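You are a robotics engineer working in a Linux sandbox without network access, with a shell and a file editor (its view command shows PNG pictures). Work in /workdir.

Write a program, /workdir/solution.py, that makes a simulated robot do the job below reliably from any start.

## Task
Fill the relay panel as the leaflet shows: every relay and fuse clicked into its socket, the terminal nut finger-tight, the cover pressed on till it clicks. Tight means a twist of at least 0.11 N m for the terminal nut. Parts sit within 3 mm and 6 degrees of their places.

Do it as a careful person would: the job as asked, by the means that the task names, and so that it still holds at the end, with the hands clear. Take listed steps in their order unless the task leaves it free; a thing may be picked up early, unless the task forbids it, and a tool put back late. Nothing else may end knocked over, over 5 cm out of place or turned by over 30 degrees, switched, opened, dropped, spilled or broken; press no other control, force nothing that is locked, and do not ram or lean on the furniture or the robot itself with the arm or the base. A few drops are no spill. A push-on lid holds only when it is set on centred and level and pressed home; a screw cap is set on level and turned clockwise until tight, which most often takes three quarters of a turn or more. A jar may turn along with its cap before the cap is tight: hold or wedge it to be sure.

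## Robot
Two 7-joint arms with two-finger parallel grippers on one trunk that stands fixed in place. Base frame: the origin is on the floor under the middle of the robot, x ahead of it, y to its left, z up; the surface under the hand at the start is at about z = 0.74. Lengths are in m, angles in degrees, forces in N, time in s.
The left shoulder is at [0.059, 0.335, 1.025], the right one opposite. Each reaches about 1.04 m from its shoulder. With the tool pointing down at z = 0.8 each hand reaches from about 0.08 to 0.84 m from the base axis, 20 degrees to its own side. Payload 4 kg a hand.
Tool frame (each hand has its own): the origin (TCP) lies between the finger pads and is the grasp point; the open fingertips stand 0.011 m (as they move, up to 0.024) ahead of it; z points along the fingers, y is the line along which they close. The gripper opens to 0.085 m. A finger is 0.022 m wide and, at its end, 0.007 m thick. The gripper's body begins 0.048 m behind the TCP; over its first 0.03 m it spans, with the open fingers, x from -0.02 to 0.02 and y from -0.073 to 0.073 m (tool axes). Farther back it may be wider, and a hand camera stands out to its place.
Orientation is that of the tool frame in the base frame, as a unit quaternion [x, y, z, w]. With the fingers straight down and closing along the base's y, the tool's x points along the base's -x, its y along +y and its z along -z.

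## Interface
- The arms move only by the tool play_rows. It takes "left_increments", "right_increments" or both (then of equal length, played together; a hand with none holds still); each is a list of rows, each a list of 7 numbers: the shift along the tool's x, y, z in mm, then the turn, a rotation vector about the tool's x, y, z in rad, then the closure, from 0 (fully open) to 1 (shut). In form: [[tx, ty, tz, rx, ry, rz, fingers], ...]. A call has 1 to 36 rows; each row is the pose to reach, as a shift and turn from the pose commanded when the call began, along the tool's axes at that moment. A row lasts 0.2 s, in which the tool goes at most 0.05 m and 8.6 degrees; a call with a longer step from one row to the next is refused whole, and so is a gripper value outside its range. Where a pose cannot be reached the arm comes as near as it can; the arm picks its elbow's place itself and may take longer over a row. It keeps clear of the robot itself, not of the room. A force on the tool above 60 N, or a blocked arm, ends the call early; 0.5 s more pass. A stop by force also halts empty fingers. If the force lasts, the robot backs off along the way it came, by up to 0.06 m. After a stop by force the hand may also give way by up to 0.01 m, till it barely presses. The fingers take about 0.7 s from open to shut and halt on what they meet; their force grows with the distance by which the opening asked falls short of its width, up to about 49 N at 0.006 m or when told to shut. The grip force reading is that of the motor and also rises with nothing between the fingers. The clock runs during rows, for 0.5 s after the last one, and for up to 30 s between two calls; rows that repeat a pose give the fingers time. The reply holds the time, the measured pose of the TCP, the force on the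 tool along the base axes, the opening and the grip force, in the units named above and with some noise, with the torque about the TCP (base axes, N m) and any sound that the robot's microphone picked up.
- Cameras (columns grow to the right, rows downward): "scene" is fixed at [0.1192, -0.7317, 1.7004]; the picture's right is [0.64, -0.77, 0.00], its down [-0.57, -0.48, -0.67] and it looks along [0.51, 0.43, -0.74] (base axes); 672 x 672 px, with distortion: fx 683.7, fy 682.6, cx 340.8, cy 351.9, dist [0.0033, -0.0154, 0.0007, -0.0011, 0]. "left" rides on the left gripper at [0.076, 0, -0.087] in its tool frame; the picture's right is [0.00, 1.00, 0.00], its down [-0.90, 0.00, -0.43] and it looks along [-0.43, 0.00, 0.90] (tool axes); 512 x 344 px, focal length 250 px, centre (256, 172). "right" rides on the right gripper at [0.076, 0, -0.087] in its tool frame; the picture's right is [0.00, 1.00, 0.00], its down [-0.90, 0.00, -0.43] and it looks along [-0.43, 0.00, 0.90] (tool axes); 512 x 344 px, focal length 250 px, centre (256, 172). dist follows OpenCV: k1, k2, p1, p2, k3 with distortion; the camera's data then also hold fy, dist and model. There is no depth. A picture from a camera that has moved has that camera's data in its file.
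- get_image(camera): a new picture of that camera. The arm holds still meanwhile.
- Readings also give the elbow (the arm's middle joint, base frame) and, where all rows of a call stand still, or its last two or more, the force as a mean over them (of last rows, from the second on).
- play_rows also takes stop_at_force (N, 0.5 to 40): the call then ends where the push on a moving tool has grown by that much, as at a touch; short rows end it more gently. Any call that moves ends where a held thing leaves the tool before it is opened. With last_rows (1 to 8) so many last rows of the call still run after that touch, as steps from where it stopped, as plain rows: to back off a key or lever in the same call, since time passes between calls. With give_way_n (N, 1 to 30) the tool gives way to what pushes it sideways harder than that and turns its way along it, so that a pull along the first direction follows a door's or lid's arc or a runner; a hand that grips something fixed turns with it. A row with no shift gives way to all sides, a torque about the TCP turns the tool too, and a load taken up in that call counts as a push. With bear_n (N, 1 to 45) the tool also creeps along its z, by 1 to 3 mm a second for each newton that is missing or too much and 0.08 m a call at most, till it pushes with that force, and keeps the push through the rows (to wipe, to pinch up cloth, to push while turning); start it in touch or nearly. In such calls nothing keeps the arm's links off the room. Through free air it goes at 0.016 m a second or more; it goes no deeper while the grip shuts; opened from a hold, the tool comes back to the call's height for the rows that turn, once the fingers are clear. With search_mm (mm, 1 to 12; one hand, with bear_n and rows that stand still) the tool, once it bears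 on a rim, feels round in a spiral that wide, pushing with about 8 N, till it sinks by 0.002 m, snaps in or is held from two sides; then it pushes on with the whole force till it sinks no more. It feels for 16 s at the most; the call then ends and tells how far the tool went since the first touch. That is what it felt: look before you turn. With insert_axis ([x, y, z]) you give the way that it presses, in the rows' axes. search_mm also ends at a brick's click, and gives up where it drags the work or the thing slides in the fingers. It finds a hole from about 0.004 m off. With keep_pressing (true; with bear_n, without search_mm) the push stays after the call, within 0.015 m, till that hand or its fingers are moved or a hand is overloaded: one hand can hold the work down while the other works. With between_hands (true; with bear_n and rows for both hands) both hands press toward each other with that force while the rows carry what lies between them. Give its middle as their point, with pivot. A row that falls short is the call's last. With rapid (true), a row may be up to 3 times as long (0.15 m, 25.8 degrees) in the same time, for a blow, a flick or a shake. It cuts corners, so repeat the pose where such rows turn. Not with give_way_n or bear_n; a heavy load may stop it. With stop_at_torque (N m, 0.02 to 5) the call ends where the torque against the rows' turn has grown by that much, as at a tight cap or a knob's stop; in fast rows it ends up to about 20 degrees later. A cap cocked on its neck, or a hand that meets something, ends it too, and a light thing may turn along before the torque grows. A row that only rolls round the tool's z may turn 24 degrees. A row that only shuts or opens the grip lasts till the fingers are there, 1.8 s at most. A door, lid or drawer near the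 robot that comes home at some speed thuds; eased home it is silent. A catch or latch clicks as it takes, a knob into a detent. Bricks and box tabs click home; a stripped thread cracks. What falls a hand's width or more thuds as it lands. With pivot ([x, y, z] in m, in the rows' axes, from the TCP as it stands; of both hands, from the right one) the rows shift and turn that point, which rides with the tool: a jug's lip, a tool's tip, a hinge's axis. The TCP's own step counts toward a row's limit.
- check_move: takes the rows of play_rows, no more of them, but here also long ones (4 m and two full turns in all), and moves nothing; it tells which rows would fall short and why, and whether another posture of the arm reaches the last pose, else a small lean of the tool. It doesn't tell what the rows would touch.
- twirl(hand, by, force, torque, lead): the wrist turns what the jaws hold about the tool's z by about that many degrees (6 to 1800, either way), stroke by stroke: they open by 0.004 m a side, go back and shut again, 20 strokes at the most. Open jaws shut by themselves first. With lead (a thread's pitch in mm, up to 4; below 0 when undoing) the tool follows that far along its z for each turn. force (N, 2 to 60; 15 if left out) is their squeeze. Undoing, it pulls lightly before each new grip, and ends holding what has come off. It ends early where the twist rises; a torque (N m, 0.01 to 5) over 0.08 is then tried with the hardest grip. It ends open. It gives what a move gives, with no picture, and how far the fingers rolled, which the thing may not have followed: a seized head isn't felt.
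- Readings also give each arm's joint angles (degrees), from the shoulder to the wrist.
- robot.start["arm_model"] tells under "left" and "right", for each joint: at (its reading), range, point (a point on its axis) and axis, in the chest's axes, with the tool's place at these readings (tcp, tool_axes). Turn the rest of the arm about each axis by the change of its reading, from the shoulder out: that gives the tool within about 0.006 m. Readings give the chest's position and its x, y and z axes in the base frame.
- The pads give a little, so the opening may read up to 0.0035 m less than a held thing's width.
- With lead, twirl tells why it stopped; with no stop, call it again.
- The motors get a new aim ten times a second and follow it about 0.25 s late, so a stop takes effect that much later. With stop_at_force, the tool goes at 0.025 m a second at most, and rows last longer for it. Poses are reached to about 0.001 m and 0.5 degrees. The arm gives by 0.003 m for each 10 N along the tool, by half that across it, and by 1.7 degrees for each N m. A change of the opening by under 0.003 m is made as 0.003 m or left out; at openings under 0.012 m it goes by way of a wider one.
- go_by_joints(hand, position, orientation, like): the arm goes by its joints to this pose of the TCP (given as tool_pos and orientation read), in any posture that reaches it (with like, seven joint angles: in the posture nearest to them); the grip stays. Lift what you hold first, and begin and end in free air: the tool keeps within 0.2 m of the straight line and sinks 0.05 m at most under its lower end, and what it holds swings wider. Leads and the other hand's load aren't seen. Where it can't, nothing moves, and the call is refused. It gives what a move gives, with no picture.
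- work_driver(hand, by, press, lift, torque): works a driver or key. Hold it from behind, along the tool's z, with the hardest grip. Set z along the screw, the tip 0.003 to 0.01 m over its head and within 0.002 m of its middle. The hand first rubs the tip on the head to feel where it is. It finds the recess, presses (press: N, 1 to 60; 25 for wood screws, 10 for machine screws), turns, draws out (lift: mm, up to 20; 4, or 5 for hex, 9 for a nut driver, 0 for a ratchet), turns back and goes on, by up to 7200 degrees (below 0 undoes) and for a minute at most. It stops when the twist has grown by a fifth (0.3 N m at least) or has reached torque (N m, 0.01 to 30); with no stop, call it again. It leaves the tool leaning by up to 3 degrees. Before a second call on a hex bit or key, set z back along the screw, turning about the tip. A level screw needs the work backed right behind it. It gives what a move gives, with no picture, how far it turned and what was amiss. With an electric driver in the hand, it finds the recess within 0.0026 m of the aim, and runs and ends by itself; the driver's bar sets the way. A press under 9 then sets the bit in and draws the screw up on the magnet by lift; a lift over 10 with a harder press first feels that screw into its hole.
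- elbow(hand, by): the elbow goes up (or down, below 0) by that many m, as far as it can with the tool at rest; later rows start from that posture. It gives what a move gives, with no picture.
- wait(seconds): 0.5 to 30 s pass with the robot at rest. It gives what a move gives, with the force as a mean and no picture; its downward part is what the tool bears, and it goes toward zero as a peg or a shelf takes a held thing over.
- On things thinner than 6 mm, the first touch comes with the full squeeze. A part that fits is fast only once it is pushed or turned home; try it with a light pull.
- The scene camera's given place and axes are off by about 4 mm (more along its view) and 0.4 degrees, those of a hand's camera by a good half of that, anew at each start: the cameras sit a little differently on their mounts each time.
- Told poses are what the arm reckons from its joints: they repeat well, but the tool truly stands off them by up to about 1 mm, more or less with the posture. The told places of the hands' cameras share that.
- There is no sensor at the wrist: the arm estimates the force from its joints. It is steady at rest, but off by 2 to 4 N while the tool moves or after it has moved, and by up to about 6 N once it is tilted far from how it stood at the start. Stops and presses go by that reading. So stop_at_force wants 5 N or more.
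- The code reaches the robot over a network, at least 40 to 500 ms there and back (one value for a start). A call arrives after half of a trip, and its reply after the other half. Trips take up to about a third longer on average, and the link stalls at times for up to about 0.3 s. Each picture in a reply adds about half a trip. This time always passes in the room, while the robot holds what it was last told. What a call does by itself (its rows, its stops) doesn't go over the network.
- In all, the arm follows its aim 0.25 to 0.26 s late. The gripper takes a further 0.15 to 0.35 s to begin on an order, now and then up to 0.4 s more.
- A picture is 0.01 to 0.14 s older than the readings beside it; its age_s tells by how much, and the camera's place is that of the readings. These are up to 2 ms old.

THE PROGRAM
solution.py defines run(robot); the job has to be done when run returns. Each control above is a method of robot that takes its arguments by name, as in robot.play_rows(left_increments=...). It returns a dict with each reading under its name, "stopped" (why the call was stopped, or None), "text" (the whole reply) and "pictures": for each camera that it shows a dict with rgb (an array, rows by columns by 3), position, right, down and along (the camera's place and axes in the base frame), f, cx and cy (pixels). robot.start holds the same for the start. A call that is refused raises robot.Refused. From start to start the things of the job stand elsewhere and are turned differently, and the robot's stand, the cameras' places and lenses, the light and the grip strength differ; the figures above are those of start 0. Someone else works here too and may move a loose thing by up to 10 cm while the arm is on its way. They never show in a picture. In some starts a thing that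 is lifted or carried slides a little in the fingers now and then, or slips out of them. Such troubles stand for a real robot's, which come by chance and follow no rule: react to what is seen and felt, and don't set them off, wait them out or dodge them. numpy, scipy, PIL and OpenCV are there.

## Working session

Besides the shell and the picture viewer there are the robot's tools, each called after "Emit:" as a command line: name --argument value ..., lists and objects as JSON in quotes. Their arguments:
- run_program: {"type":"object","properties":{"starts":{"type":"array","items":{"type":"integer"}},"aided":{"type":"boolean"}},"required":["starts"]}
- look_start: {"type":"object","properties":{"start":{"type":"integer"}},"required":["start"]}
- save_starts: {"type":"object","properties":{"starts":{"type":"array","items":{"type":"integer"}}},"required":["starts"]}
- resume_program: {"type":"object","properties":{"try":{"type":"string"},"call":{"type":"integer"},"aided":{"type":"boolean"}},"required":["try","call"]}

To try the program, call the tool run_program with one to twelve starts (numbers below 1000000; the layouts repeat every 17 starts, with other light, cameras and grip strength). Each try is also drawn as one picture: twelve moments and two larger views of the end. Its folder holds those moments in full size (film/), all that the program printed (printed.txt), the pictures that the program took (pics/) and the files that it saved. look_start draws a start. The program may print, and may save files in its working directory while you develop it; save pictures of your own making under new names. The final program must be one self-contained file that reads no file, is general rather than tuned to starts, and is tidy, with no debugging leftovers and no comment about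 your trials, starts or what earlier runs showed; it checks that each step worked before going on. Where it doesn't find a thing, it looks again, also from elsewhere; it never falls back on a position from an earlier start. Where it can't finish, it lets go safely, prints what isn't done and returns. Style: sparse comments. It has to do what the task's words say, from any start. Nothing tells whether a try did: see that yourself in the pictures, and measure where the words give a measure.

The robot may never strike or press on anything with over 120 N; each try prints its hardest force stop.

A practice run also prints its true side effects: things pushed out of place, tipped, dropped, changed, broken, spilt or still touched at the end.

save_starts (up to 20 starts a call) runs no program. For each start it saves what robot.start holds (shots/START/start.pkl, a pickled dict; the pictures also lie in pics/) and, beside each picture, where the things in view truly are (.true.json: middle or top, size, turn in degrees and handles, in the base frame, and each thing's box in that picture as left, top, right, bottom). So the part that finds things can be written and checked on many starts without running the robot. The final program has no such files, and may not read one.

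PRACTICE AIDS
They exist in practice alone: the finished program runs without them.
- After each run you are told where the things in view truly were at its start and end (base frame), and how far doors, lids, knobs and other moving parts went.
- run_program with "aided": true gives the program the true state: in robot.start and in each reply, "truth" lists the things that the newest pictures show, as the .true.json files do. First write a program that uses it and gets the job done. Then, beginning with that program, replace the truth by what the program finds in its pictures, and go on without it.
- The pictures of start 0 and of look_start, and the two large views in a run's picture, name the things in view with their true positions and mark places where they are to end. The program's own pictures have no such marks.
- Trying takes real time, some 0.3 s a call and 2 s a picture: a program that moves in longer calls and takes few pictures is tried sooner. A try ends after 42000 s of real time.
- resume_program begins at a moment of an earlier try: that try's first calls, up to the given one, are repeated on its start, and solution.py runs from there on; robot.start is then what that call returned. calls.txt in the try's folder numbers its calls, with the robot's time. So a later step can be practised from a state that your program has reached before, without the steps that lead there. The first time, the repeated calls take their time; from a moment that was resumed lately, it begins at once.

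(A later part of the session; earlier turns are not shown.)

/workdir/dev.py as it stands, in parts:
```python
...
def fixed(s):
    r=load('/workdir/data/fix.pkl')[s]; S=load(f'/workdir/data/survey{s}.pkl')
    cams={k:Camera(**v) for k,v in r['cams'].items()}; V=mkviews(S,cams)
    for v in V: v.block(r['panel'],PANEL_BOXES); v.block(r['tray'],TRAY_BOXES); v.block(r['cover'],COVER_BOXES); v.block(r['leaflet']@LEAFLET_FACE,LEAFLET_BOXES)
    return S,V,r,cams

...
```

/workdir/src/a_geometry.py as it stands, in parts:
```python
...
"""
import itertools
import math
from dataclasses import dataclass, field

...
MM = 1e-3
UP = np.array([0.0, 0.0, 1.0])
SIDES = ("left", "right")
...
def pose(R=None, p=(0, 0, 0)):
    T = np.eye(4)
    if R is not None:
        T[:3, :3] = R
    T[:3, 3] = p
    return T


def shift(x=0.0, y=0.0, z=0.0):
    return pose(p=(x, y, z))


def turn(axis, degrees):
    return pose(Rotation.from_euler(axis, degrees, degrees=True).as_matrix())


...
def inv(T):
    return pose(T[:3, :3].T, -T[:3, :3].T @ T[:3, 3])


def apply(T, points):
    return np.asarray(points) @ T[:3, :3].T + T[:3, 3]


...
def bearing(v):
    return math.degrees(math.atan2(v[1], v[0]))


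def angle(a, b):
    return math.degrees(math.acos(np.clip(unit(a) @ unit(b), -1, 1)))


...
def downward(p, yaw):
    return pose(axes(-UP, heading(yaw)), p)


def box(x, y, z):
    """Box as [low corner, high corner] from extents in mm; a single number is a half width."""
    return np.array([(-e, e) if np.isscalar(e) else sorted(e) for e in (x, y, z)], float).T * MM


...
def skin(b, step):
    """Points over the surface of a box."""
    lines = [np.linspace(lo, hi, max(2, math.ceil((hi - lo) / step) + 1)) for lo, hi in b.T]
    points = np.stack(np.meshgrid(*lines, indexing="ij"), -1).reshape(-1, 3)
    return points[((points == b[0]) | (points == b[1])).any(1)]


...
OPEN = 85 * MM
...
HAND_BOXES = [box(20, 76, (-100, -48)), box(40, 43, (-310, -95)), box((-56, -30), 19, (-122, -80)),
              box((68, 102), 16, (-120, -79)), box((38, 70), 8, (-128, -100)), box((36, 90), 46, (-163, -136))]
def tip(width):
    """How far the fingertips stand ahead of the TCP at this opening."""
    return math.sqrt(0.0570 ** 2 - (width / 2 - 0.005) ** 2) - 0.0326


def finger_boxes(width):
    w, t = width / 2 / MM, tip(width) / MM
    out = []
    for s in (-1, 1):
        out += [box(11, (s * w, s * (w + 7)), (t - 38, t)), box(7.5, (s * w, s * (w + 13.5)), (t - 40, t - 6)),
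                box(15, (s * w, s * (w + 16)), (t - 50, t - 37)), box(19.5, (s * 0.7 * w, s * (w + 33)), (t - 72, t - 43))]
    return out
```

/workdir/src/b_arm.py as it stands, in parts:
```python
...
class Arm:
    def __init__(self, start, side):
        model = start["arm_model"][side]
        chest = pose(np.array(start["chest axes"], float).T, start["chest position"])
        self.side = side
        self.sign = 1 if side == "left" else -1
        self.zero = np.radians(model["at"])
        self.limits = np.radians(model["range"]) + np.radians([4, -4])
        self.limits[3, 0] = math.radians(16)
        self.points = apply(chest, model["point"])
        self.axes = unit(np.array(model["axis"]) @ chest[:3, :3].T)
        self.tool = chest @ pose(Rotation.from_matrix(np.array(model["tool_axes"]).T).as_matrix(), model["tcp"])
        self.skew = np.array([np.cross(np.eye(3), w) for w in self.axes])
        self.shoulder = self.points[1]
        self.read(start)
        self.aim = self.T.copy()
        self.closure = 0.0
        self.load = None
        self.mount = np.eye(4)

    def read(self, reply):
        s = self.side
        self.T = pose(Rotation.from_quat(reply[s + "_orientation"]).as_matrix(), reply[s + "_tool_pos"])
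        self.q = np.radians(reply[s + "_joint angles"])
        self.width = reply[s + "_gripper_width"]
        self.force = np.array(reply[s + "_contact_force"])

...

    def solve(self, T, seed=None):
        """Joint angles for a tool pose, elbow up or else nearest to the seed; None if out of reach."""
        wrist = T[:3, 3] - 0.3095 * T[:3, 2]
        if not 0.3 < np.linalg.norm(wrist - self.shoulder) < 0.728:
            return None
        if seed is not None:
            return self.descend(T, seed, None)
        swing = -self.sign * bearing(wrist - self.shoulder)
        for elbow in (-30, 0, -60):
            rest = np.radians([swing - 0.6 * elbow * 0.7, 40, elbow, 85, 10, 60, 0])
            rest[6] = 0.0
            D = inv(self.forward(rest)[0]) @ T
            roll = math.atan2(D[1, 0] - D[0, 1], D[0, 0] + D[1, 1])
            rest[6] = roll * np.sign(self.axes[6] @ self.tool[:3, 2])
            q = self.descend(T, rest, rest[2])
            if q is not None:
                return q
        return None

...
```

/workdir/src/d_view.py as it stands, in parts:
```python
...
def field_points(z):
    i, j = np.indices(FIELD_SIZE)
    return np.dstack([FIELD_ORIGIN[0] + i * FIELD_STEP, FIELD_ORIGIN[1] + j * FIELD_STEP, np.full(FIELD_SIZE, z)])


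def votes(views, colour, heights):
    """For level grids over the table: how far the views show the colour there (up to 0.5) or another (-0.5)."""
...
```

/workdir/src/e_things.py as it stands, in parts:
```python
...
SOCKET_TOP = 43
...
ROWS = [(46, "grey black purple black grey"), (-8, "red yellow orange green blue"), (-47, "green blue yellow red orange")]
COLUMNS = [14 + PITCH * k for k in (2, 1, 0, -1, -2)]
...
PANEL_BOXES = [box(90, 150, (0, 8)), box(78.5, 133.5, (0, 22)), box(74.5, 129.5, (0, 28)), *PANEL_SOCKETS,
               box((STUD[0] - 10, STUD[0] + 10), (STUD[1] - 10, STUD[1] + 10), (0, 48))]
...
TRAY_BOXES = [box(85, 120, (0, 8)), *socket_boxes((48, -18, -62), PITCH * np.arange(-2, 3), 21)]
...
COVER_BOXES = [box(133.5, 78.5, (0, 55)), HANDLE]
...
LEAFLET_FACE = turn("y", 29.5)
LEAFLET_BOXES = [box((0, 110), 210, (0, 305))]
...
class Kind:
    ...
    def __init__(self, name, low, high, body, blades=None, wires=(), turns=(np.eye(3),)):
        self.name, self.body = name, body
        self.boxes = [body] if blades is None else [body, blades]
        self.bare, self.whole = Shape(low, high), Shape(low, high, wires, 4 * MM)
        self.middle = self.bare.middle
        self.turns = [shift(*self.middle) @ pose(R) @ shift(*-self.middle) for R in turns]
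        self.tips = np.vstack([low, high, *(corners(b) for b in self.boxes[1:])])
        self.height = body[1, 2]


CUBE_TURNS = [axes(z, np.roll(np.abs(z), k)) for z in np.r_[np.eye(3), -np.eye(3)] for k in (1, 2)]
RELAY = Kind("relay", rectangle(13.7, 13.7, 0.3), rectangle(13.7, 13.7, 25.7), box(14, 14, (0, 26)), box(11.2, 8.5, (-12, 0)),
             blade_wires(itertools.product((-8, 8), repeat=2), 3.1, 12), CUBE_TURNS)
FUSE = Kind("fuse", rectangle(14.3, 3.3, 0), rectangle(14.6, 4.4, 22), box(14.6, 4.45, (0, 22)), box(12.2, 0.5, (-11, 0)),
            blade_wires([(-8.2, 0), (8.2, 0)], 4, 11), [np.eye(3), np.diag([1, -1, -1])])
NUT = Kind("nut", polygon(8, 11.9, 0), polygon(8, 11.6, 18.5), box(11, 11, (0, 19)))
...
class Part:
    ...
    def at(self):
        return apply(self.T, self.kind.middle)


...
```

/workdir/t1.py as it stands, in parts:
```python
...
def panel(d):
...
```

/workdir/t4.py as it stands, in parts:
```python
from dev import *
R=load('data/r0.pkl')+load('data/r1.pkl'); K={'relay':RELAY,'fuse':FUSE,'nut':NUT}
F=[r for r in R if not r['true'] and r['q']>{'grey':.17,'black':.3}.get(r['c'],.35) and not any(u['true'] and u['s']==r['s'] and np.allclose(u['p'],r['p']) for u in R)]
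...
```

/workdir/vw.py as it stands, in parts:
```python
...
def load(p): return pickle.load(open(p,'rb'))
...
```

View /workdir/v/a.png

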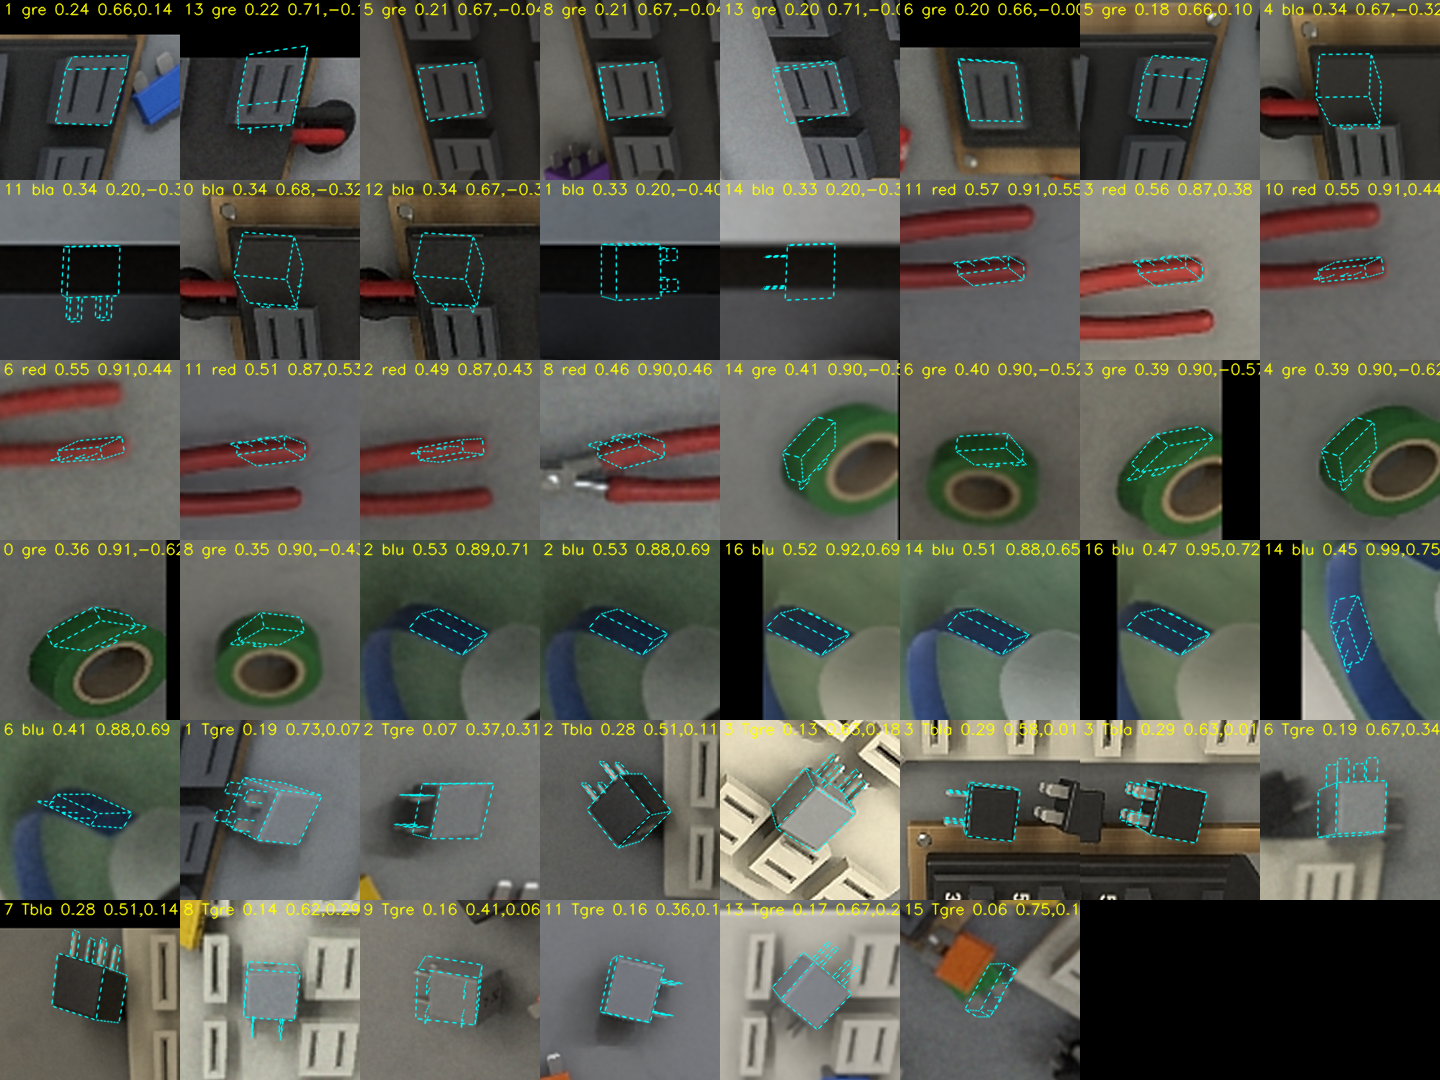

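```bash
cd /workdir
python - <<'E'
from dev import *
from vw import tri
S,V,r,cams=fixed(3)
s,n=votes(V,'black',[.002]); s2,n=votes(V,'red',[.02])
for m in (s,s2):
    P=apply(inv(r['panel']),field_points(TABLE)[m[0]>.15])*1e3; P=P[(P[:,0]>91)&(P[:,0]<140)&(P[:,1]<-40)&(P[:,1]>-140)]; print(P.min(0),P.max(0))
E
cat > src/f_plan.py <<'E'


# ---------------------------------------------------------------- keeping clear

TABLE_TOP = (shift(z=TABLE), [box(3000, 3000, (-500, 0))])
HAND_POINTS = np.vstack([skin(b, 16 * MM) for b in HAND_BOXES])


class Solids:
    """Boxes to keep clear of, from a list of (pose, boxes)."""

    def __init__(self, things):
        boxes = [(T, b) for T, group in things for b in group]
        self.R = np.array([T[:3, :3] for T, _ in boxes])
        self.centre = np.array([apply(T, b.mean(0)) for T, b in boxes])
        self.half = np.array([(b[1] - b[0]) / 2 for _, b in boxes])

    def distances(self, points, which=slice(None)):
        over = np.abs((points - self.centre[which, None]) @ self.R[which]) - self.half[which, None]
        return np.linalg.norm(np.maximum(over, 0), axis=2) + np.minimum(over.max(2), 0)

    def clearance(self, points, most=0.03):
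        middle = (points.min(0) + points.max(0)) / 2
        near = self.distances(middle[None])[:, 0] < np.linalg.norm(points - middle, axis=1).max() + most
        return min(most, self.distances(points, near).min()) if near.any() else most

    def admit(self, T, width, tips=MM, rest=5 * MM, spare=0.0):
        """Whether a hand at this pose stays this far from the boxes, its fingertips taken wider by the spare."""
        pads, links = finger_points(round(width, 3), spare)
        return all(self.clearance(apply(T, points), margin + MM) >= margin
                   for points, margin in ((pads, tips), (links, (tips + rest) / 2), (HAND_POINTS, rest)))


@functools.lru_cache(None)
def finger_points(width, spare):
    boxes = finger_boxes(width)
    pads = [skin(b + np.array([[-1, -1, 0], [1, 1, 0]]) * spare, 4 * MM) for b in boxes[0::4] + boxes[1::4]]
    return np.vstack(pads), np.vstack([skin(b, 9 * MM) for b in boxes[2::4] + boxes[3::4]])


def hand(T, width):
    return T, HAND_BOXES + finger_boxes(width)


# ---------------------------------------------------------------- grips

DOWN = turn("y", 180)
STATION = np.array([0.42, 0.0, TABLE + 0.14])
HOVER = 70 * MM
# how far each finger stands off the part, the spare room around it, and what so tight a fit costs
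ROOM = [(8 * MM, 2.5 * MM, 0.0), (5 * MM, 1.5 * MM, 0.5), (3 * MM, 0.5 * MM, 1.3), (2 * MM, 0.0, 2.2)]


@dataclass(eq=False)
class Grip:
    """A tool pose in a part's frame, and what it is for: "seat", "pass" to the other hand, or "move"."""
    F: np.ndarray
    width: float
    purpose: str
    cost: float = 0.0
    opening: float = OPEN
    arm: Arm = None


def jaw_frames(kind):
    """Frames at the part's middle whose y is a line that the jaws can close along, with the width there."""
    size = kind.body[1] - kind.body[0]
    length = kind.height - kind.tips[:, 2].min()
    yaws = (0, 45, 90, 135) if kind is NUT else (0, 90)
    sides = [(shift(*kind.middle) @ turn("z", yaw), size[0 if yaw else 1]) for yaw in yaws]
    return sides + [(shift(z=kind.height - length / 2) @ turn("x", 90), length)]


def pad_area(kind, F, width):
    """How much of the part's body lies between the pads, in square mm."""
    local = apply(inv(F), kind.filling)
    inside = (np.abs(local[:, 0]) < 11 * MM) & (local[:, 2] < tip(width))
    return inside.mean() * np.prod(kind.body[1] - kind.body[0]) / width / MM ** 2


def top_grips(kind, yaws):
    """Grips from the top by which a part can be seated, the straightest first."""
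    hold, reach = {FUSE: (14, 9), RELAY: (18, 8), NUT: (14, 6)}[kind]
    for pitch, yaw in itertools.product((0, 4, -4, 8, -8, 12, -12, 17, -17, 22, -22), yaws):
        width = 2 * kind.body[1, 0 if yaw % 180 else 1]
        beyond = (reach - 9 * math.sin(math.radians(abs(pitch)))) * MM
        F = shift(z=hold * MM) @ turn("z", yaw) @ turn("y", pitch) @ DOWN @ shift(z=beyond - tip(width))
        yield Grip(F, width, "seat", (pitch / 10) ** 2)


def side_grips(part):
    """All grips from roughly above, with their costs."""
    kind, grips = part.kind, []
    for k, (frame, width) in enumerate(jaw_frames(kind)):
        across = abs(frame[2, 1]) < 0.5
        if not across and kind is NUT:
            continue
        passable = across and kind is not NUT and width > 20 * MM
        slant = 90 - angle((part.T @ frame)[:3, 1], UP)
        for pitch, share in itertools.product(range(-180, 180, 10), (0, 0.5, 1)):
            skew = share * slant
            if abs(skew) > 35 or (share and abs(skew) < 4):
                continue
            A = frame @ turn("y", pitch) @ DOWN
            A = min((A @ turn("x", s * skew) for s in (1, -1)), key=lambda B: abs((part.T @ B)[2, 1]))
            lean = angle((part.T @ A)[:3, 2], -UP)
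            if lean > 56:
                continue
            blades = -np.sign(A[2, 0]) if abs(A[2, 0]) > 0.3 else 0
            passing = passable and abs(pitch) >= 80 and abs(skew) < 9
            for side, depth in itertools.product((-5, 0, 5), (9, 6, 4, 2.5, 1, -0.5, -2, -4)):
                F = A @ shift(side * MM, 0, depth * MM - tip(width))
                area = pad_area(kind, F, width)
                if area < 30:
                    continue
                cost = (lean / 32) ** 2 + 90 / area + (skew / 11) ** 2 + 0.02 * abs(depth - 6) + 1.5 * (not across)
                cost += 0.05 * abs(side - 5 * blades) + ((abs(pitch) - 95) / 70) ** 2 if passing else 0.03 * abs(side)
                for flip in (0, 180):
                    turned = F @ turn("z", flip)
                    grips.append(Grip(turned, width, "pass" if passing else "move", cost + 0.8 * (passing and turned[2, 0] > 0.3)))
    return grips


def seating(arm, grip, seat, solids):
    """The tool pose that puts a part so held on its seat, or None."""
    options = []
    for flip in range(0, 360, 180):
        T = seat @ turn("z", flip) @ grip.F
        q = arm.solve(shift(z=0.05) @ T)
        if q is not None and abs(q[6]) < 2.8 and solids.admit(T, grip.width + 4 * MM, 0.5 * MM):
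            options.append((abs(q[6] - arm.q[6]), T))
    return min(options, key=lambda option: option[0])[1] if options else None


def presenting(arm, F):
    """The pose in which a hand with this grip offers the part's top to the other hand."""
    apart = np.clip(angle(F[:3, 2], -UP), 80, 150)
    lean = turn("x", -arm.sign * apart / 2)
    poses = [lean @ downward((0, 0, 0), yaw) for yaw in (90, -90)]
    T = max(poses, key=lambda T: (T @ inv(F))[:3, 2] @ (0, -arm.sign, 1))
    return shift(*STATION) @ T @ shift(z=-20 * MM)


def taking(arm, part, giver, seat, solids):
    """The grip by which an arm takes a part from the giver's hand (pose, opening) and can seat it, or None."""
    closing = (inv(part.T) @ giver[0])[:3, 1]
    yaws = (0, 180) if abs(closing[0]) > abs(closing[1]) else (90, 270)
    if part.kind is FUSE and yaws != (0, 180):
        return None
    other = Solids([hand(*giver)])
    for grip in top_grips(part.kind, yaws):
        grip.opening = grip.width + 16 * MM
        for shallower in (0, 3 * MM, 6 * MM):
            F = grip.F @ shift(z=-shallower)
            T = part.T @ F
            if not (other.admit(T, grip.opening, 1.8 * MM, 3 * MM) and other.admit(T, grip.width, 1.8 * MM, 3 * MM)):
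                continue
            q, grip.F = arm.solve(T), F
            if q is not None and abs(q[6]) < 2.6 and solids.admit(T, grip.opening) and seating(arm, grip, seat, solids) is not None:
                return grip
            break
    return None


def reachable(grip, part, arm, solids):
    """Fills in the arm and the widest opening with which it gets to this grip; False if there is none."""
    T = part.T @ grip.F
    if not arm.in_range(T) or not solids.admit(T, grip.width, 1.2 * MM):
        return False
    for stand_off, spare, cost in ROOM:
        opening = grip.width + 2 * stand_off
        if all(solids.admit(T @ shift(z=-back), opening, 1.2 * MM, spare=spare) for back in (0, 0.02, 0.045, HOVER)):
            q = arm.solve(T)
            if q is None or abs(q[6]) > 2.85 or arm.solve(T @ shift(z=-HOVER), q) is None:
                return False
            grip.arm, grip.opening, grip.cost = arm, opening, grip.cost + cost
            return True
    return False


def choose_grip(arms, part, seat, solids, failed=()):
    """The best grip on a loose part on its way to a seat (None: just out of the way), or None."""
    kind, extra = part.kind, {}
    straight = list(top_grips(kind, {FUSE: (0, 180), RELAY: (0, 90, 180, 270), NUT: range(0, 360, 45)}[kind]))
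    for arm in arms:
        seats = (g.cost for g in straight if seat is not None and seating(arm, g, seat, solids) is not None)
        extra[arm] = min(next(seats, np.inf), 9)
    options = []
    for arm, other in (arms, arms[::-1]):
        far = np.linalg.norm((part.at - arm.shoulder)[:2])
        for grip in side_grips(part):
            options.append(replace(grip, purpose="move", arm=arm, cost=grip.cost + far + 4.5))
            if grip.purpose == "pass" and extra[other] < 9:
                options.append(replace(grip, arm=arm, cost=grip.cost + far + extra[other]))
        if extra[arm] < 9 and part.T[2, 2] > 0.6:
            options += [replace(grip, arm=arm, cost=grip.cost + far) for grip in straight]
    for grip in options:
        T = part.T @ grip.F
        grip.cost += sum(2.0 for A in failed if np.linalg.norm(A[:3, 3] - T[:3, 3]) < 0.02 and abs(np.sum(A[:3, 1:3] * T[:3, 1:3], 0)).min() > 0.94)
    best = None
    for grip in sorted(options, key=lambda grip: grip.cost):
        if best and grip.cost >= best.cost:
            break
        if not reachable(grip, part, grip.arm, solids) or (best and grip.cost >= best.cost):
            continue
        if grip.purpose == "seat" and seating(grip.arm, grip, seat, solids) is None:
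            continue
        if grip.purpose == "pass":
            T = presenting(grip.arm, grip.F)
            held = replace(part, T=T @ inv(grip.F))
            if grip.arm.solve(T) is None or not taking(arms[arms[0] is grip.arm], held, (T, grip.width), seat, solids):
                continue
        best = grip
    return best
E
python - <<'E'
s=open('/workdir/src/a_geometry.py').read()
s=s.replace("import itertools\n","import functools\nimport itertools\n").replace("import dataclass, field","import dataclass, field, replace")
s=s.replace('''def turn(axis, degrees):
    return pose(Rotation.from_euler(axis, degrees, degrees=True).as_matrix())''','''def turn(axis, degrees):
    return pose(cv2.Rodrigues(np.eye(3)["xyz".index(axis)] * math.radians(degrees))[0])''')
open('/workdir/src/a_geometry.py','w').write(s)
s=open('/workdir/src/b_arm.py').read()
s=s.replace('''    def solve(self''','''    def in_range(self, T):
        return 0.3 < np.linalg.norm(T[:3, 3] - 0.3095 * T[:3, 2] - self.shoulder) < 0.728

    def solve(self''').replace('''        wrist = T[:3, 3] - 0.3095 * T[:3, 2]
        if not 0.3 < np.linalg.norm(wrist - self.shoulder) < 0.728:
            return None
''','''        if not self.in_range(T):
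            return None
''').replace("bearing(wrist - self.shoulder)","bearing(T[:3, 3] - 0.3095 * T[:3, 2] - self.shoulder)").replace("            rest[6] = 0.0\n","").replace("swing - 0.6 * elbow * 0.7","swing - 0.42 * elbow").replace("        self.mount = np.eye(4)\n","        self.camera = None\n")
open('/workdir/src/b_arm.py','w').write(s)
s=open('/workdir/src/e_things.py').read()
s=s.replace("        self.height = body[1, 2]\n","""        self.height = body[1, 2]
        cells = (np.indices((10, 10, 10)).reshape(3, -1).T + 0.5) / 10
        self.filling = body[0] + cells * (body[1] - body[0])
""")
open('/workdir/src/e_things.py','w').write(s)
E
cat >> dev.py <<'E'
def seat_of(panel,row,k): return panel@shift(ROWS[row][0]*MM,COLUMNS[k]*MM,SOCKET_TOP*MM)
E
cat > t5.py <<'E'
from dev import *
R=load('data/r0.pkl')+load('data/r1.pkl'); K={'relay':RELAY,'fuse':FUSE,'nut':NUT}; FX=load('data/fix.pkl')
import collections; cnt=collections.Counter()
for s in map(int,sys.argv[1:]):
    st=load(f'shots/{s}/start.pkl'); arms=[Arm(st,x) for x in SIDES]; r=FX[s]
    parts=[Part(K[x['kind']],x['c'],x['T']) for x in R if x['s']==s and x['true']]; seated=[]; line=f'{s:2d}'; t0=time.time()
    def solids(skip): return Solids([TABLE_TOP,(r['panel'],PANEL_BOXES),(r['tray'],TRAY_BOXES),(r['cover'],COVER_BOXES),(r['leaflet']@LEAFLET_FACE,LEAFLET_BOXES)]+[(p.T,p.kind.boxes) for p in parts+seated if p is not skip])
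    for row in range(3):
        for k,c in enumerate(ROWS[row][1].split()):
            seat=seat_of(r['panel'],row,k)
            opts=[(choose_grip(arms,p,seat,solids(p)),p) for p in parts if p.colour==c and p.kind is not NUT]
            g,p=min(opts,key=lambda o:o[0].cost if o[0] else 99)
            line+=' '+(f'{g.arm.side[0]}{g.purpose[0]}{g.cost:.1f}' if g else f'NONE({c},{p.at.round(3)})'); cnt[g.purpose if g else None]+=1
            parts.remove(p); seated.append(replace(p,T=seat))
    print(line,round(time.time()-t0),flush=True)
print(cnt)
E
export OMP_NUM_THREADS=1 OPENBLAS_NUM_THREADS=1; (timeout 500 python t5.py $(seq 0 8) & timeout 500 python t5.py $(seq 9 16); wait)
```

```text
[  92.357 -118.764    0.   ] [125.4   -79.764   0.   ]
[  92.378 -103.781    0.   ] [107.387 -97.764   0.   ]
 0 lp1.1 lp1.4 lp0.9 lp1.5 lp1.2 lp1.6 lp1.3 lp1.3 lp1.4 lp1.3 lp1.9 lp1.5 lm6.7 lp2.4 lp1.5 3
 9 lp0.9 lp0.6 lp0.9 lp0.7 lp1.4 rp1.6 lp1.4 lp1.6 lp1.5 lp1.9 lm8.4 lp3.5 lp1.9 lm8.1 lp1.6 5
 1 rp1.4 lp1.4 lp1.1 lp1.0 lp1.0 lp1.3 lp1.6 lp1.5 ls0.5 lp4.1 lp1.3 NONE(blue,[0.733 0.145 0.744]) lp1.8 lp1.2 lp1.5 4
10 lp0.7 lp0.7 lp0.8 lp2.0 lp2.5 lp1.9 lp1.6 rp1.6 lp1.6 lp1.4 lm6.4 rp1.5 lp1.8 lp3.4 lp1.8 4
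 2 lp0.6 lp0.7 lp1.1 lp0.9 lp0.9 rp1.5 lp1.4 rp1.4 lp1.5 lp1.8 lp4.5 rp4.3 lp1.5 lp1.5 lp2.0 3
11 rp0.8 lp1.9 lm9.9 lp1.8 lp1.7 rp1.6 lp1.5 lp1.5 lp1.6 rp1.6 lp1.6 lp1.6 lp1.6 lp1.9 lp1.5 4
 3 lp0.8 lp2.4 rp4.0 lp3.0 lp0.9 lp1.5 lp2.2 lp1.2 lp1.6 lp1.4 lp2.1 lp1.9 lm6.8 lp3.9 lp1.7 5
12 lp0.8 lp0.6 lp1.1 lp0.8 lp0.8 rp1.4 lp1.4 lp1.7 lp1.8 lp1.6 lm8.0 lm7.3 lm8.3 lp1.6 rm6.4 4
 4 lp0.7 lp0.9 lp2.2 lp0.9 rm5.5 rp1.6 lp1.5 lp1.3 lp1.3 lp2.0 lm7.7 lm10.6 rp2.6 rm8.0 lp2.1 3
13 lp1.5 lp1.0 lp1.0 lp1.1 lp1.1 lp2.3 lp1.5 lp1.6 lp1.8 lp1.6 lp2.6 lp3.9 lp1.6 lp5.0 lp2.0 3
 5 rp0.9 lp1.1 lp0.7 lp1.6 lp0.7 lp1.4 lp1.7 lp1.3 lp1.3 lp1.5 lp1.5 lp1.5 lp1.9 lp1.6 lp1.9 3
14 lp1.1 lp0.7 lp1.1 lp0.9 rm7.2 lp1.5 lp1.2 lp1.3 lp1.5 lp1.7 rp1.5 lp4.4 lp1.5 lp1.7 lp2.5 3
 6 lp1.7 lp0.6 lp0.8 lp1.0 lp0.9 lm6.6 rp1.5 lp1.6 lp1.2 lp1.5 lm6.6 lm8.0 lp1.8 rm8.1 lm10.7 6
 7 lp0.9 lp0.7 lp1.0 lp1.1 lp1.0 rp1.6 lp1.5 rp1.5 lp2.3 lp1.2 lp3.9 rp1.6 lp2.8 rm7.3 lp1.7 3
 8 rp1.0 lp1.1 rp6.9 lp1.1 lp1.2 lp1.1 lp1.2 lp1.5 lp1.2 lp1.6 lp1.5 lp3.4 lp2.6 lp2.0 lp1.5 3
Counter({'pass': 121, 'move': 12, 'seat': 1, None: 1})
15 rp1.5 lp2.4 rp1.1 lp5.4 lp0.7 rp1.7 lp2.1 ls0.5 lp1.8 lp1.2 lm5.9 lp1.6 lp4.9 lm8.0 lp1.5 15
16 lp1.5 rs1.4 lp0.8 lp1.3 lp1.0 lp1.4 lp1.8 lp1.5 lp3.8 lp1.4 lm7.7 rp1.5 lm10.6 lm6.5 lm7.4 8
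Counter({'pass': 103, 'move': 15, 'seat': 2})
```

```bash
cd /workdir && cat src/a_geometry.py src/b_arm.py src/c_rig.py
```

```text
"""Fills the relay panel: relays, middle fuse row, front fuse row, terminal nut, cover.

A lying part is picked by one hand, taken over from its top by the other, and pressed into its socket.
Lengths are in metres. A part's frame has its origin on the seating face, z away from the blades, x along them.
"""
import functools
import itertools
import math
from dataclasses import dataclass, field, replace

import cv2
import numpy as np
from scipy import ndimage
from scipy.spatial.transform import Rotation

MM = 1e-3
UP = np.array([0.0, 0.0, 1.0])
SIDES = ("left", "right")


# ---------------------------------------------------------------- geometry

def pose(R=None, p=(0, 0, 0)):
    T = np.eye(4)
    if R is not None:
        T[:3, :3] = R
    T[:3, 3] = p
    return T


def shift(x=0.0, y=0.0, z=0.0):
    return pose(p=(x, y, z))


def turn(axis, degrees):
    return pose(cv2.Rodrigues(np.eye(3)["xyz".index(axis)] * math.radians(degrees))[0])


def twist(v):
    return pose(Rotation.from_rotvec(v[3:6]).as_matrix(), v[:3])


def untwist(T):
    return np.r_[T[:3, 3], Rotation.from_matrix(T[:3, :3]).as_rotvec()]


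def inv(T):
    return pose(T[:3, :3].T, -T[:3, :3].T @ T[:3, 3])


def apply(T, points):
    return np.asarray(points) @ T[:3, :3].T + T[:3, 3]


def unit(v):
    v = np.asarray(v, float)
    return v / (np.linalg.norm(v, axis=-1, keepdims=True) + 1e-12)


def axes(z, x):
    """Rotation with this z axis and its x axis as near to x as can be."""
    z = unit(z)
    y = unit(np.cross(z, x))
    return np.column_stack([np.cross(y, z), y, z])


def heading(degrees):
    return np.array([math.cos(math.radians(degrees)), math.sin(math.radians(degrees)), 0.0])


def bearing(v):
    return math.degrees(math.atan2(v[1], v[0]))


def angle(a, b):
    return math.degrees(math.acos(np.clip(unit(a) @ unit(b), -1, 1)))


def gap(A, B):
    """Distance and angle (degrees) between two poses."""
    v = untwist(inv(A) @ B)
    return np.linalg.norm(v[:3]), math.degrees(np.linalg.norm(v[3:]))


def downward(p, yaw):
    return pose(axes(-UP, heading(yaw)), p)


def box(x, y, z):
    """Box as [low corner, high corner] from extents in mm; a single number is a half width."""
    return np.array([(-e, e) if np.isscalar(e) else sorted(e) for e in (x, y, z)], float).T * MM


def corners(b):
    return np.array(list(itertools.product(*b.T)))


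def skin(b, step):
    """Points over the surface of a box."""
    lines = [np.linspace(lo, hi, max(2, math.ceil((hi - lo) / step) + 1)) for lo, hi in b.T]
    points = np.stack(np.meshgrid(*lines, indexing="ij"), -1).reshape(-1, 3)
    return points[((points == b[0]) | (points == b[1])).any(1)]


def hidden(points, eyes, b):
    """For each eye, which of the points lie behind or in a box."""
    low, high = b[0] + 0.6 * MM - points, b[1] - 0.6 * MM - points
    enter, leave = 0.0, 1.0
    for k in range(3):
        ray = 1 / (eyes[:, k, None] - points[:, k] + 1e-9)
        one, two = low[:, k] * ray, high[:, k] * ray
        enter, leave = np.maximum(enter, np.minimum(one, two)), np.minimum(leave, np.maximum(one, two))
    return enter < leave


def grown(b, by):
    return b + [[-by], [by]]


# ---------------------------------------------------------------- the hand's shape

OPEN = 85 * MM
CAMERA_AT = np.array([76, 0, -87]) * MM
CAMERA_AXES = axes([-0.4305, 0, 0.9026], [0, 1, 0])
HAND_BOXES = [box(20, 76, (-100, -48)), box(40, 43, (-310, -95)), box((-56, -30), 19, (-122, -80)),
              box((68, 102), 16, (-120, -79)), box((38, 70), 8, (-128, -100)), box((36, 90), 46, (-163, -136))]


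def tip(width):
    """How far the fingertips stand ahead of the TCP at this opening."""
    return math.sqrt(0.0570 ** 2 - (width / 2 - 0.005) ** 2) - 0.0326


def finger_boxes(width):
    w, t = width / 2 / MM, tip(width) / MM
    out = []
    for s in (-1, 1):
        out += [box(11, (s * w, s * (w + 7)), (t - 38, t)), box(7.5, (s * w, s * (w + 13.5)), (t - 40, t - 6)),
                box(15, (s * w, s * (w + 16)), (t - 50, t - 37)), box(19.5, (s * 0.7 * w, s * (w + 33)), (t - 72, t - 43))]
    return out


# ---------------------------------------------------------------- arms

class Trouble(Exception):
    """A step did not work; the caller may try again."""


class Arm:
    def __init__(self, start, side):
        model = start["arm_model"][side]
        chest = pose(np.array(start["chest axes"], float).T, start["chest position"])
        self.side = side
        self.sign = 1 if side == "left" else -1
        self.zero = np.radians(model["at"])
        self.limits = np.radians(model["range"]) + np.radians([4, -4])
        self.limits[3, 0] = math.radians(16)
        self.points = apply(chest, model["point"])
        self.axes = unit(np.array(model["axis"]) @ chest[:3, :3].T)
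        self.tool = chest @ pose(Rotation.from_matrix(np.array(model["tool_axes"]).T).as_matrix(), model["tcp"])
        self.skew = np.array([np.cross(np.eye(3), w) for w in self.axes])
        self.shoulder = self.points[1]
        self.read(start)
        self.aim = self.T.copy()
        self.closure = 0.0
        self.load = None
        self.camera = None

    def read(self, reply):
        s = self.side
        self.T = pose(Rotation.from_quat(reply[s + "_orientation"]).as_matrix(), reply[s + "_tool_pos"])
        self.q = np.radians(reply[s + "_joint angles"])
        self.width = reply[s + "_gripper_width"]
        self.force = np.array(reply[s + "_contact_force"])

    def forward(self, q):
        """Tool pose, and the joints' places and axes."""
        d = (q - self.zero)[:, None, None]
        steps = np.eye(3) + np.sin(d) * self.skew + (1 - np.cos(d)) * (self.skew @ self.skew)
        R, t = np.eye(3), np.zeros(3)
        places, directions = np.empty((7, 3)), np.empty((7, 3))
        for i in range(7):
            places[i], directions[i] = R @ self.points[i] + t, R @ self.axes[i]
            R = R @ steps[i]
            t = places[i] - R @ self.points[i]
        return pose(R, t) @ self.tool, places, directions

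    def in_range(self, T):
        return 0.3 < np.linalg.norm(T[:3, 3] - 0.3095 * T[:3, 2] - self.shoulder) < 0.728

    def solve(self, T, seed=None):
        """Joint angles for a tool pose, elbow up or else nearest to the seed; None if out of reach."""
        if not self.in_range(T):
            return None
        if seed is not None:
            return self.descend(T, seed, None)
        swing = -self.sign * bearing(T[:3, 3] - 0.3095 * T[:3, 2] - self.shoulder)
        for elbow in (-30, 0, -60):
            rest = np.radians([swing - 0.42 * elbow, 40, elbow, 85, 10, 60, 0])
            D = inv(self.forward(rest)[0]) @ T
            roll = math.atan2(D[1, 0] - D[0, 1], D[0, 0] + D[1, 1])
            rest[6] = roll * np.sign(self.axes[6] @ self.tool[:3, 2])
            q = self.descend(T, rest, rest[2])
            if q is not None:
                return q
        return None

    def descend(self, T, q, elbow):
        q = np.array(q, float)
        for i in range(30):
            F, places, directions = self.forward(q)
            error = np.r_[T[:3, 3] - F[:3, 3], 0.3 * cv2.Rodrigues(T[:3, :3] @ F[:3, :3].T)[0].ravel()]
            if np.linalg.norm(error) < 2e-4:
                if elbow is not None:
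                    q[6] = (q[6] + np.pi) % (2 * np.pi) - np.pi
                return q if ((q > self.limits[:, 0]) & (q < self.limits[:, 1])).all() else None
            J = np.vstack([np.cross(directions, F[:3, 3] - places).T, 0.3 * directions.T])
            if elbow is not None:
                J, error = np.vstack([J, 0.1 * np.eye(7)[2]]), np.r_[error, 0.1 * (elbow - q[2])]
            step = J.T @ np.linalg.solve(J @ J.T + 1e-5 * np.eye(len(J)), error)
            q += step * min(1.0, 0.5 / max(1e-9, np.abs(step).max()))
            q[3] = max(q[3], 0.15)
        return None


class Rig:
    """The robot's controls, in terms of tool poses in the base frame."""

    def __init__(self, robot):
        self.robot = robot
        self.arms = [Arm(robot.start, side) for side in SIDES]
        self.left, self.right = self.arms
        self.reply = robot.start

    def other(self, arm):
        return self.right if arm is self.left else self.left

    def call(self, name, **arguments):
        try:
            self.reply = getattr(self.robot, name)(**arguments)
        except self.robot.Refused as refusal:
            raise Trouble(f"{name} was refused: {refusal}")
        for arm in self.arms:
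            arm.read(self.reply)
        return self.reply

    def heard(self):
        return " ".join(line for line in self.reply["text"].splitlines() if line.startswith("heard"))

    def play(self, arm, poses, **options):
        """Plays these poses as rows; tells why the call stopped, or None."""
        rows = []
        for T in poses:
            v = untwist(inv(arm.aim) @ T)
            rows.append([*(v[:3] / MM).tolist(), *v[3:].tolist(), arm.closure])
        stopped = self.call("play_rows", **{arm.side + "_increments": rows}, **options)["stopped"]
        distance, degrees = gap(arm.T, poses[-1])
        arm.aim = arm.T.copy() if stopped or distance > 5 * MM or degrees > 2 else poses[-1].copy()
        return stopped

    def line(self, arm, T, step=0.04, **options):
        """Moves straight to a pose; tells why it stopped, or None."""
        start, v = arm.aim.copy(), untwist(inv(arm.aim) @ T)
        n = max(1, math.ceil(np.linalg.norm(v[:3]) / step), math.ceil(np.linalg.norm(v[3:]) / 0.13))
        poses = [start @ twist(v * k / n) for k in range(1, n + 1)]
        for i in range(0, n, 18):
            stopped = self.play(arm, poses[i:i + 18], **options)
            if stopped:
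                return stopped
        return None

    def move(self, arm, T, step=0.04, **options):
        stopped = self.line(arm, T, step, **options)
        if stopped or gap(arm.T, T)[0] > 6 * MM:
            raise Trouble(f"the {arm.side} hand did not get there ({stopped})")

    def grip(self, arm, width):
        arm.closure = float(np.clip(1 - width / OPEN, 0, 1))
        self.play(arm, [arm.aim])

    def roll(self, arm, degrees):
        while abs(degrees) > 1:
            part = float(np.clip(degrees, -170, 170))
            n = math.ceil(abs(part) / 22)
            self.play(arm, [arm.aim @ turn("z", part * k / n) for k in range(1, n + 1)])
            degrees -= part

    def swing(self, arm, T, q):
        """Goes by the joints to a pose, in the posture q."""
        reply = self.call("go_by_joints", hand=arm.side, position=T[:3, 3].tolist(), like=np.degrees(q).tolist(),
                          orientation=Rotation.from_matrix(T[:3, :3]).as_quat().tolist())
        if reply["stopped"] or gap(arm.T, T)[0] > 6 * MM:
            arm.aim = arm.T.copy()
            raise Trouble(f"the {arm.side} hand did not get there ({reply['stopped']})")
        arm.aim = T.copy()
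```

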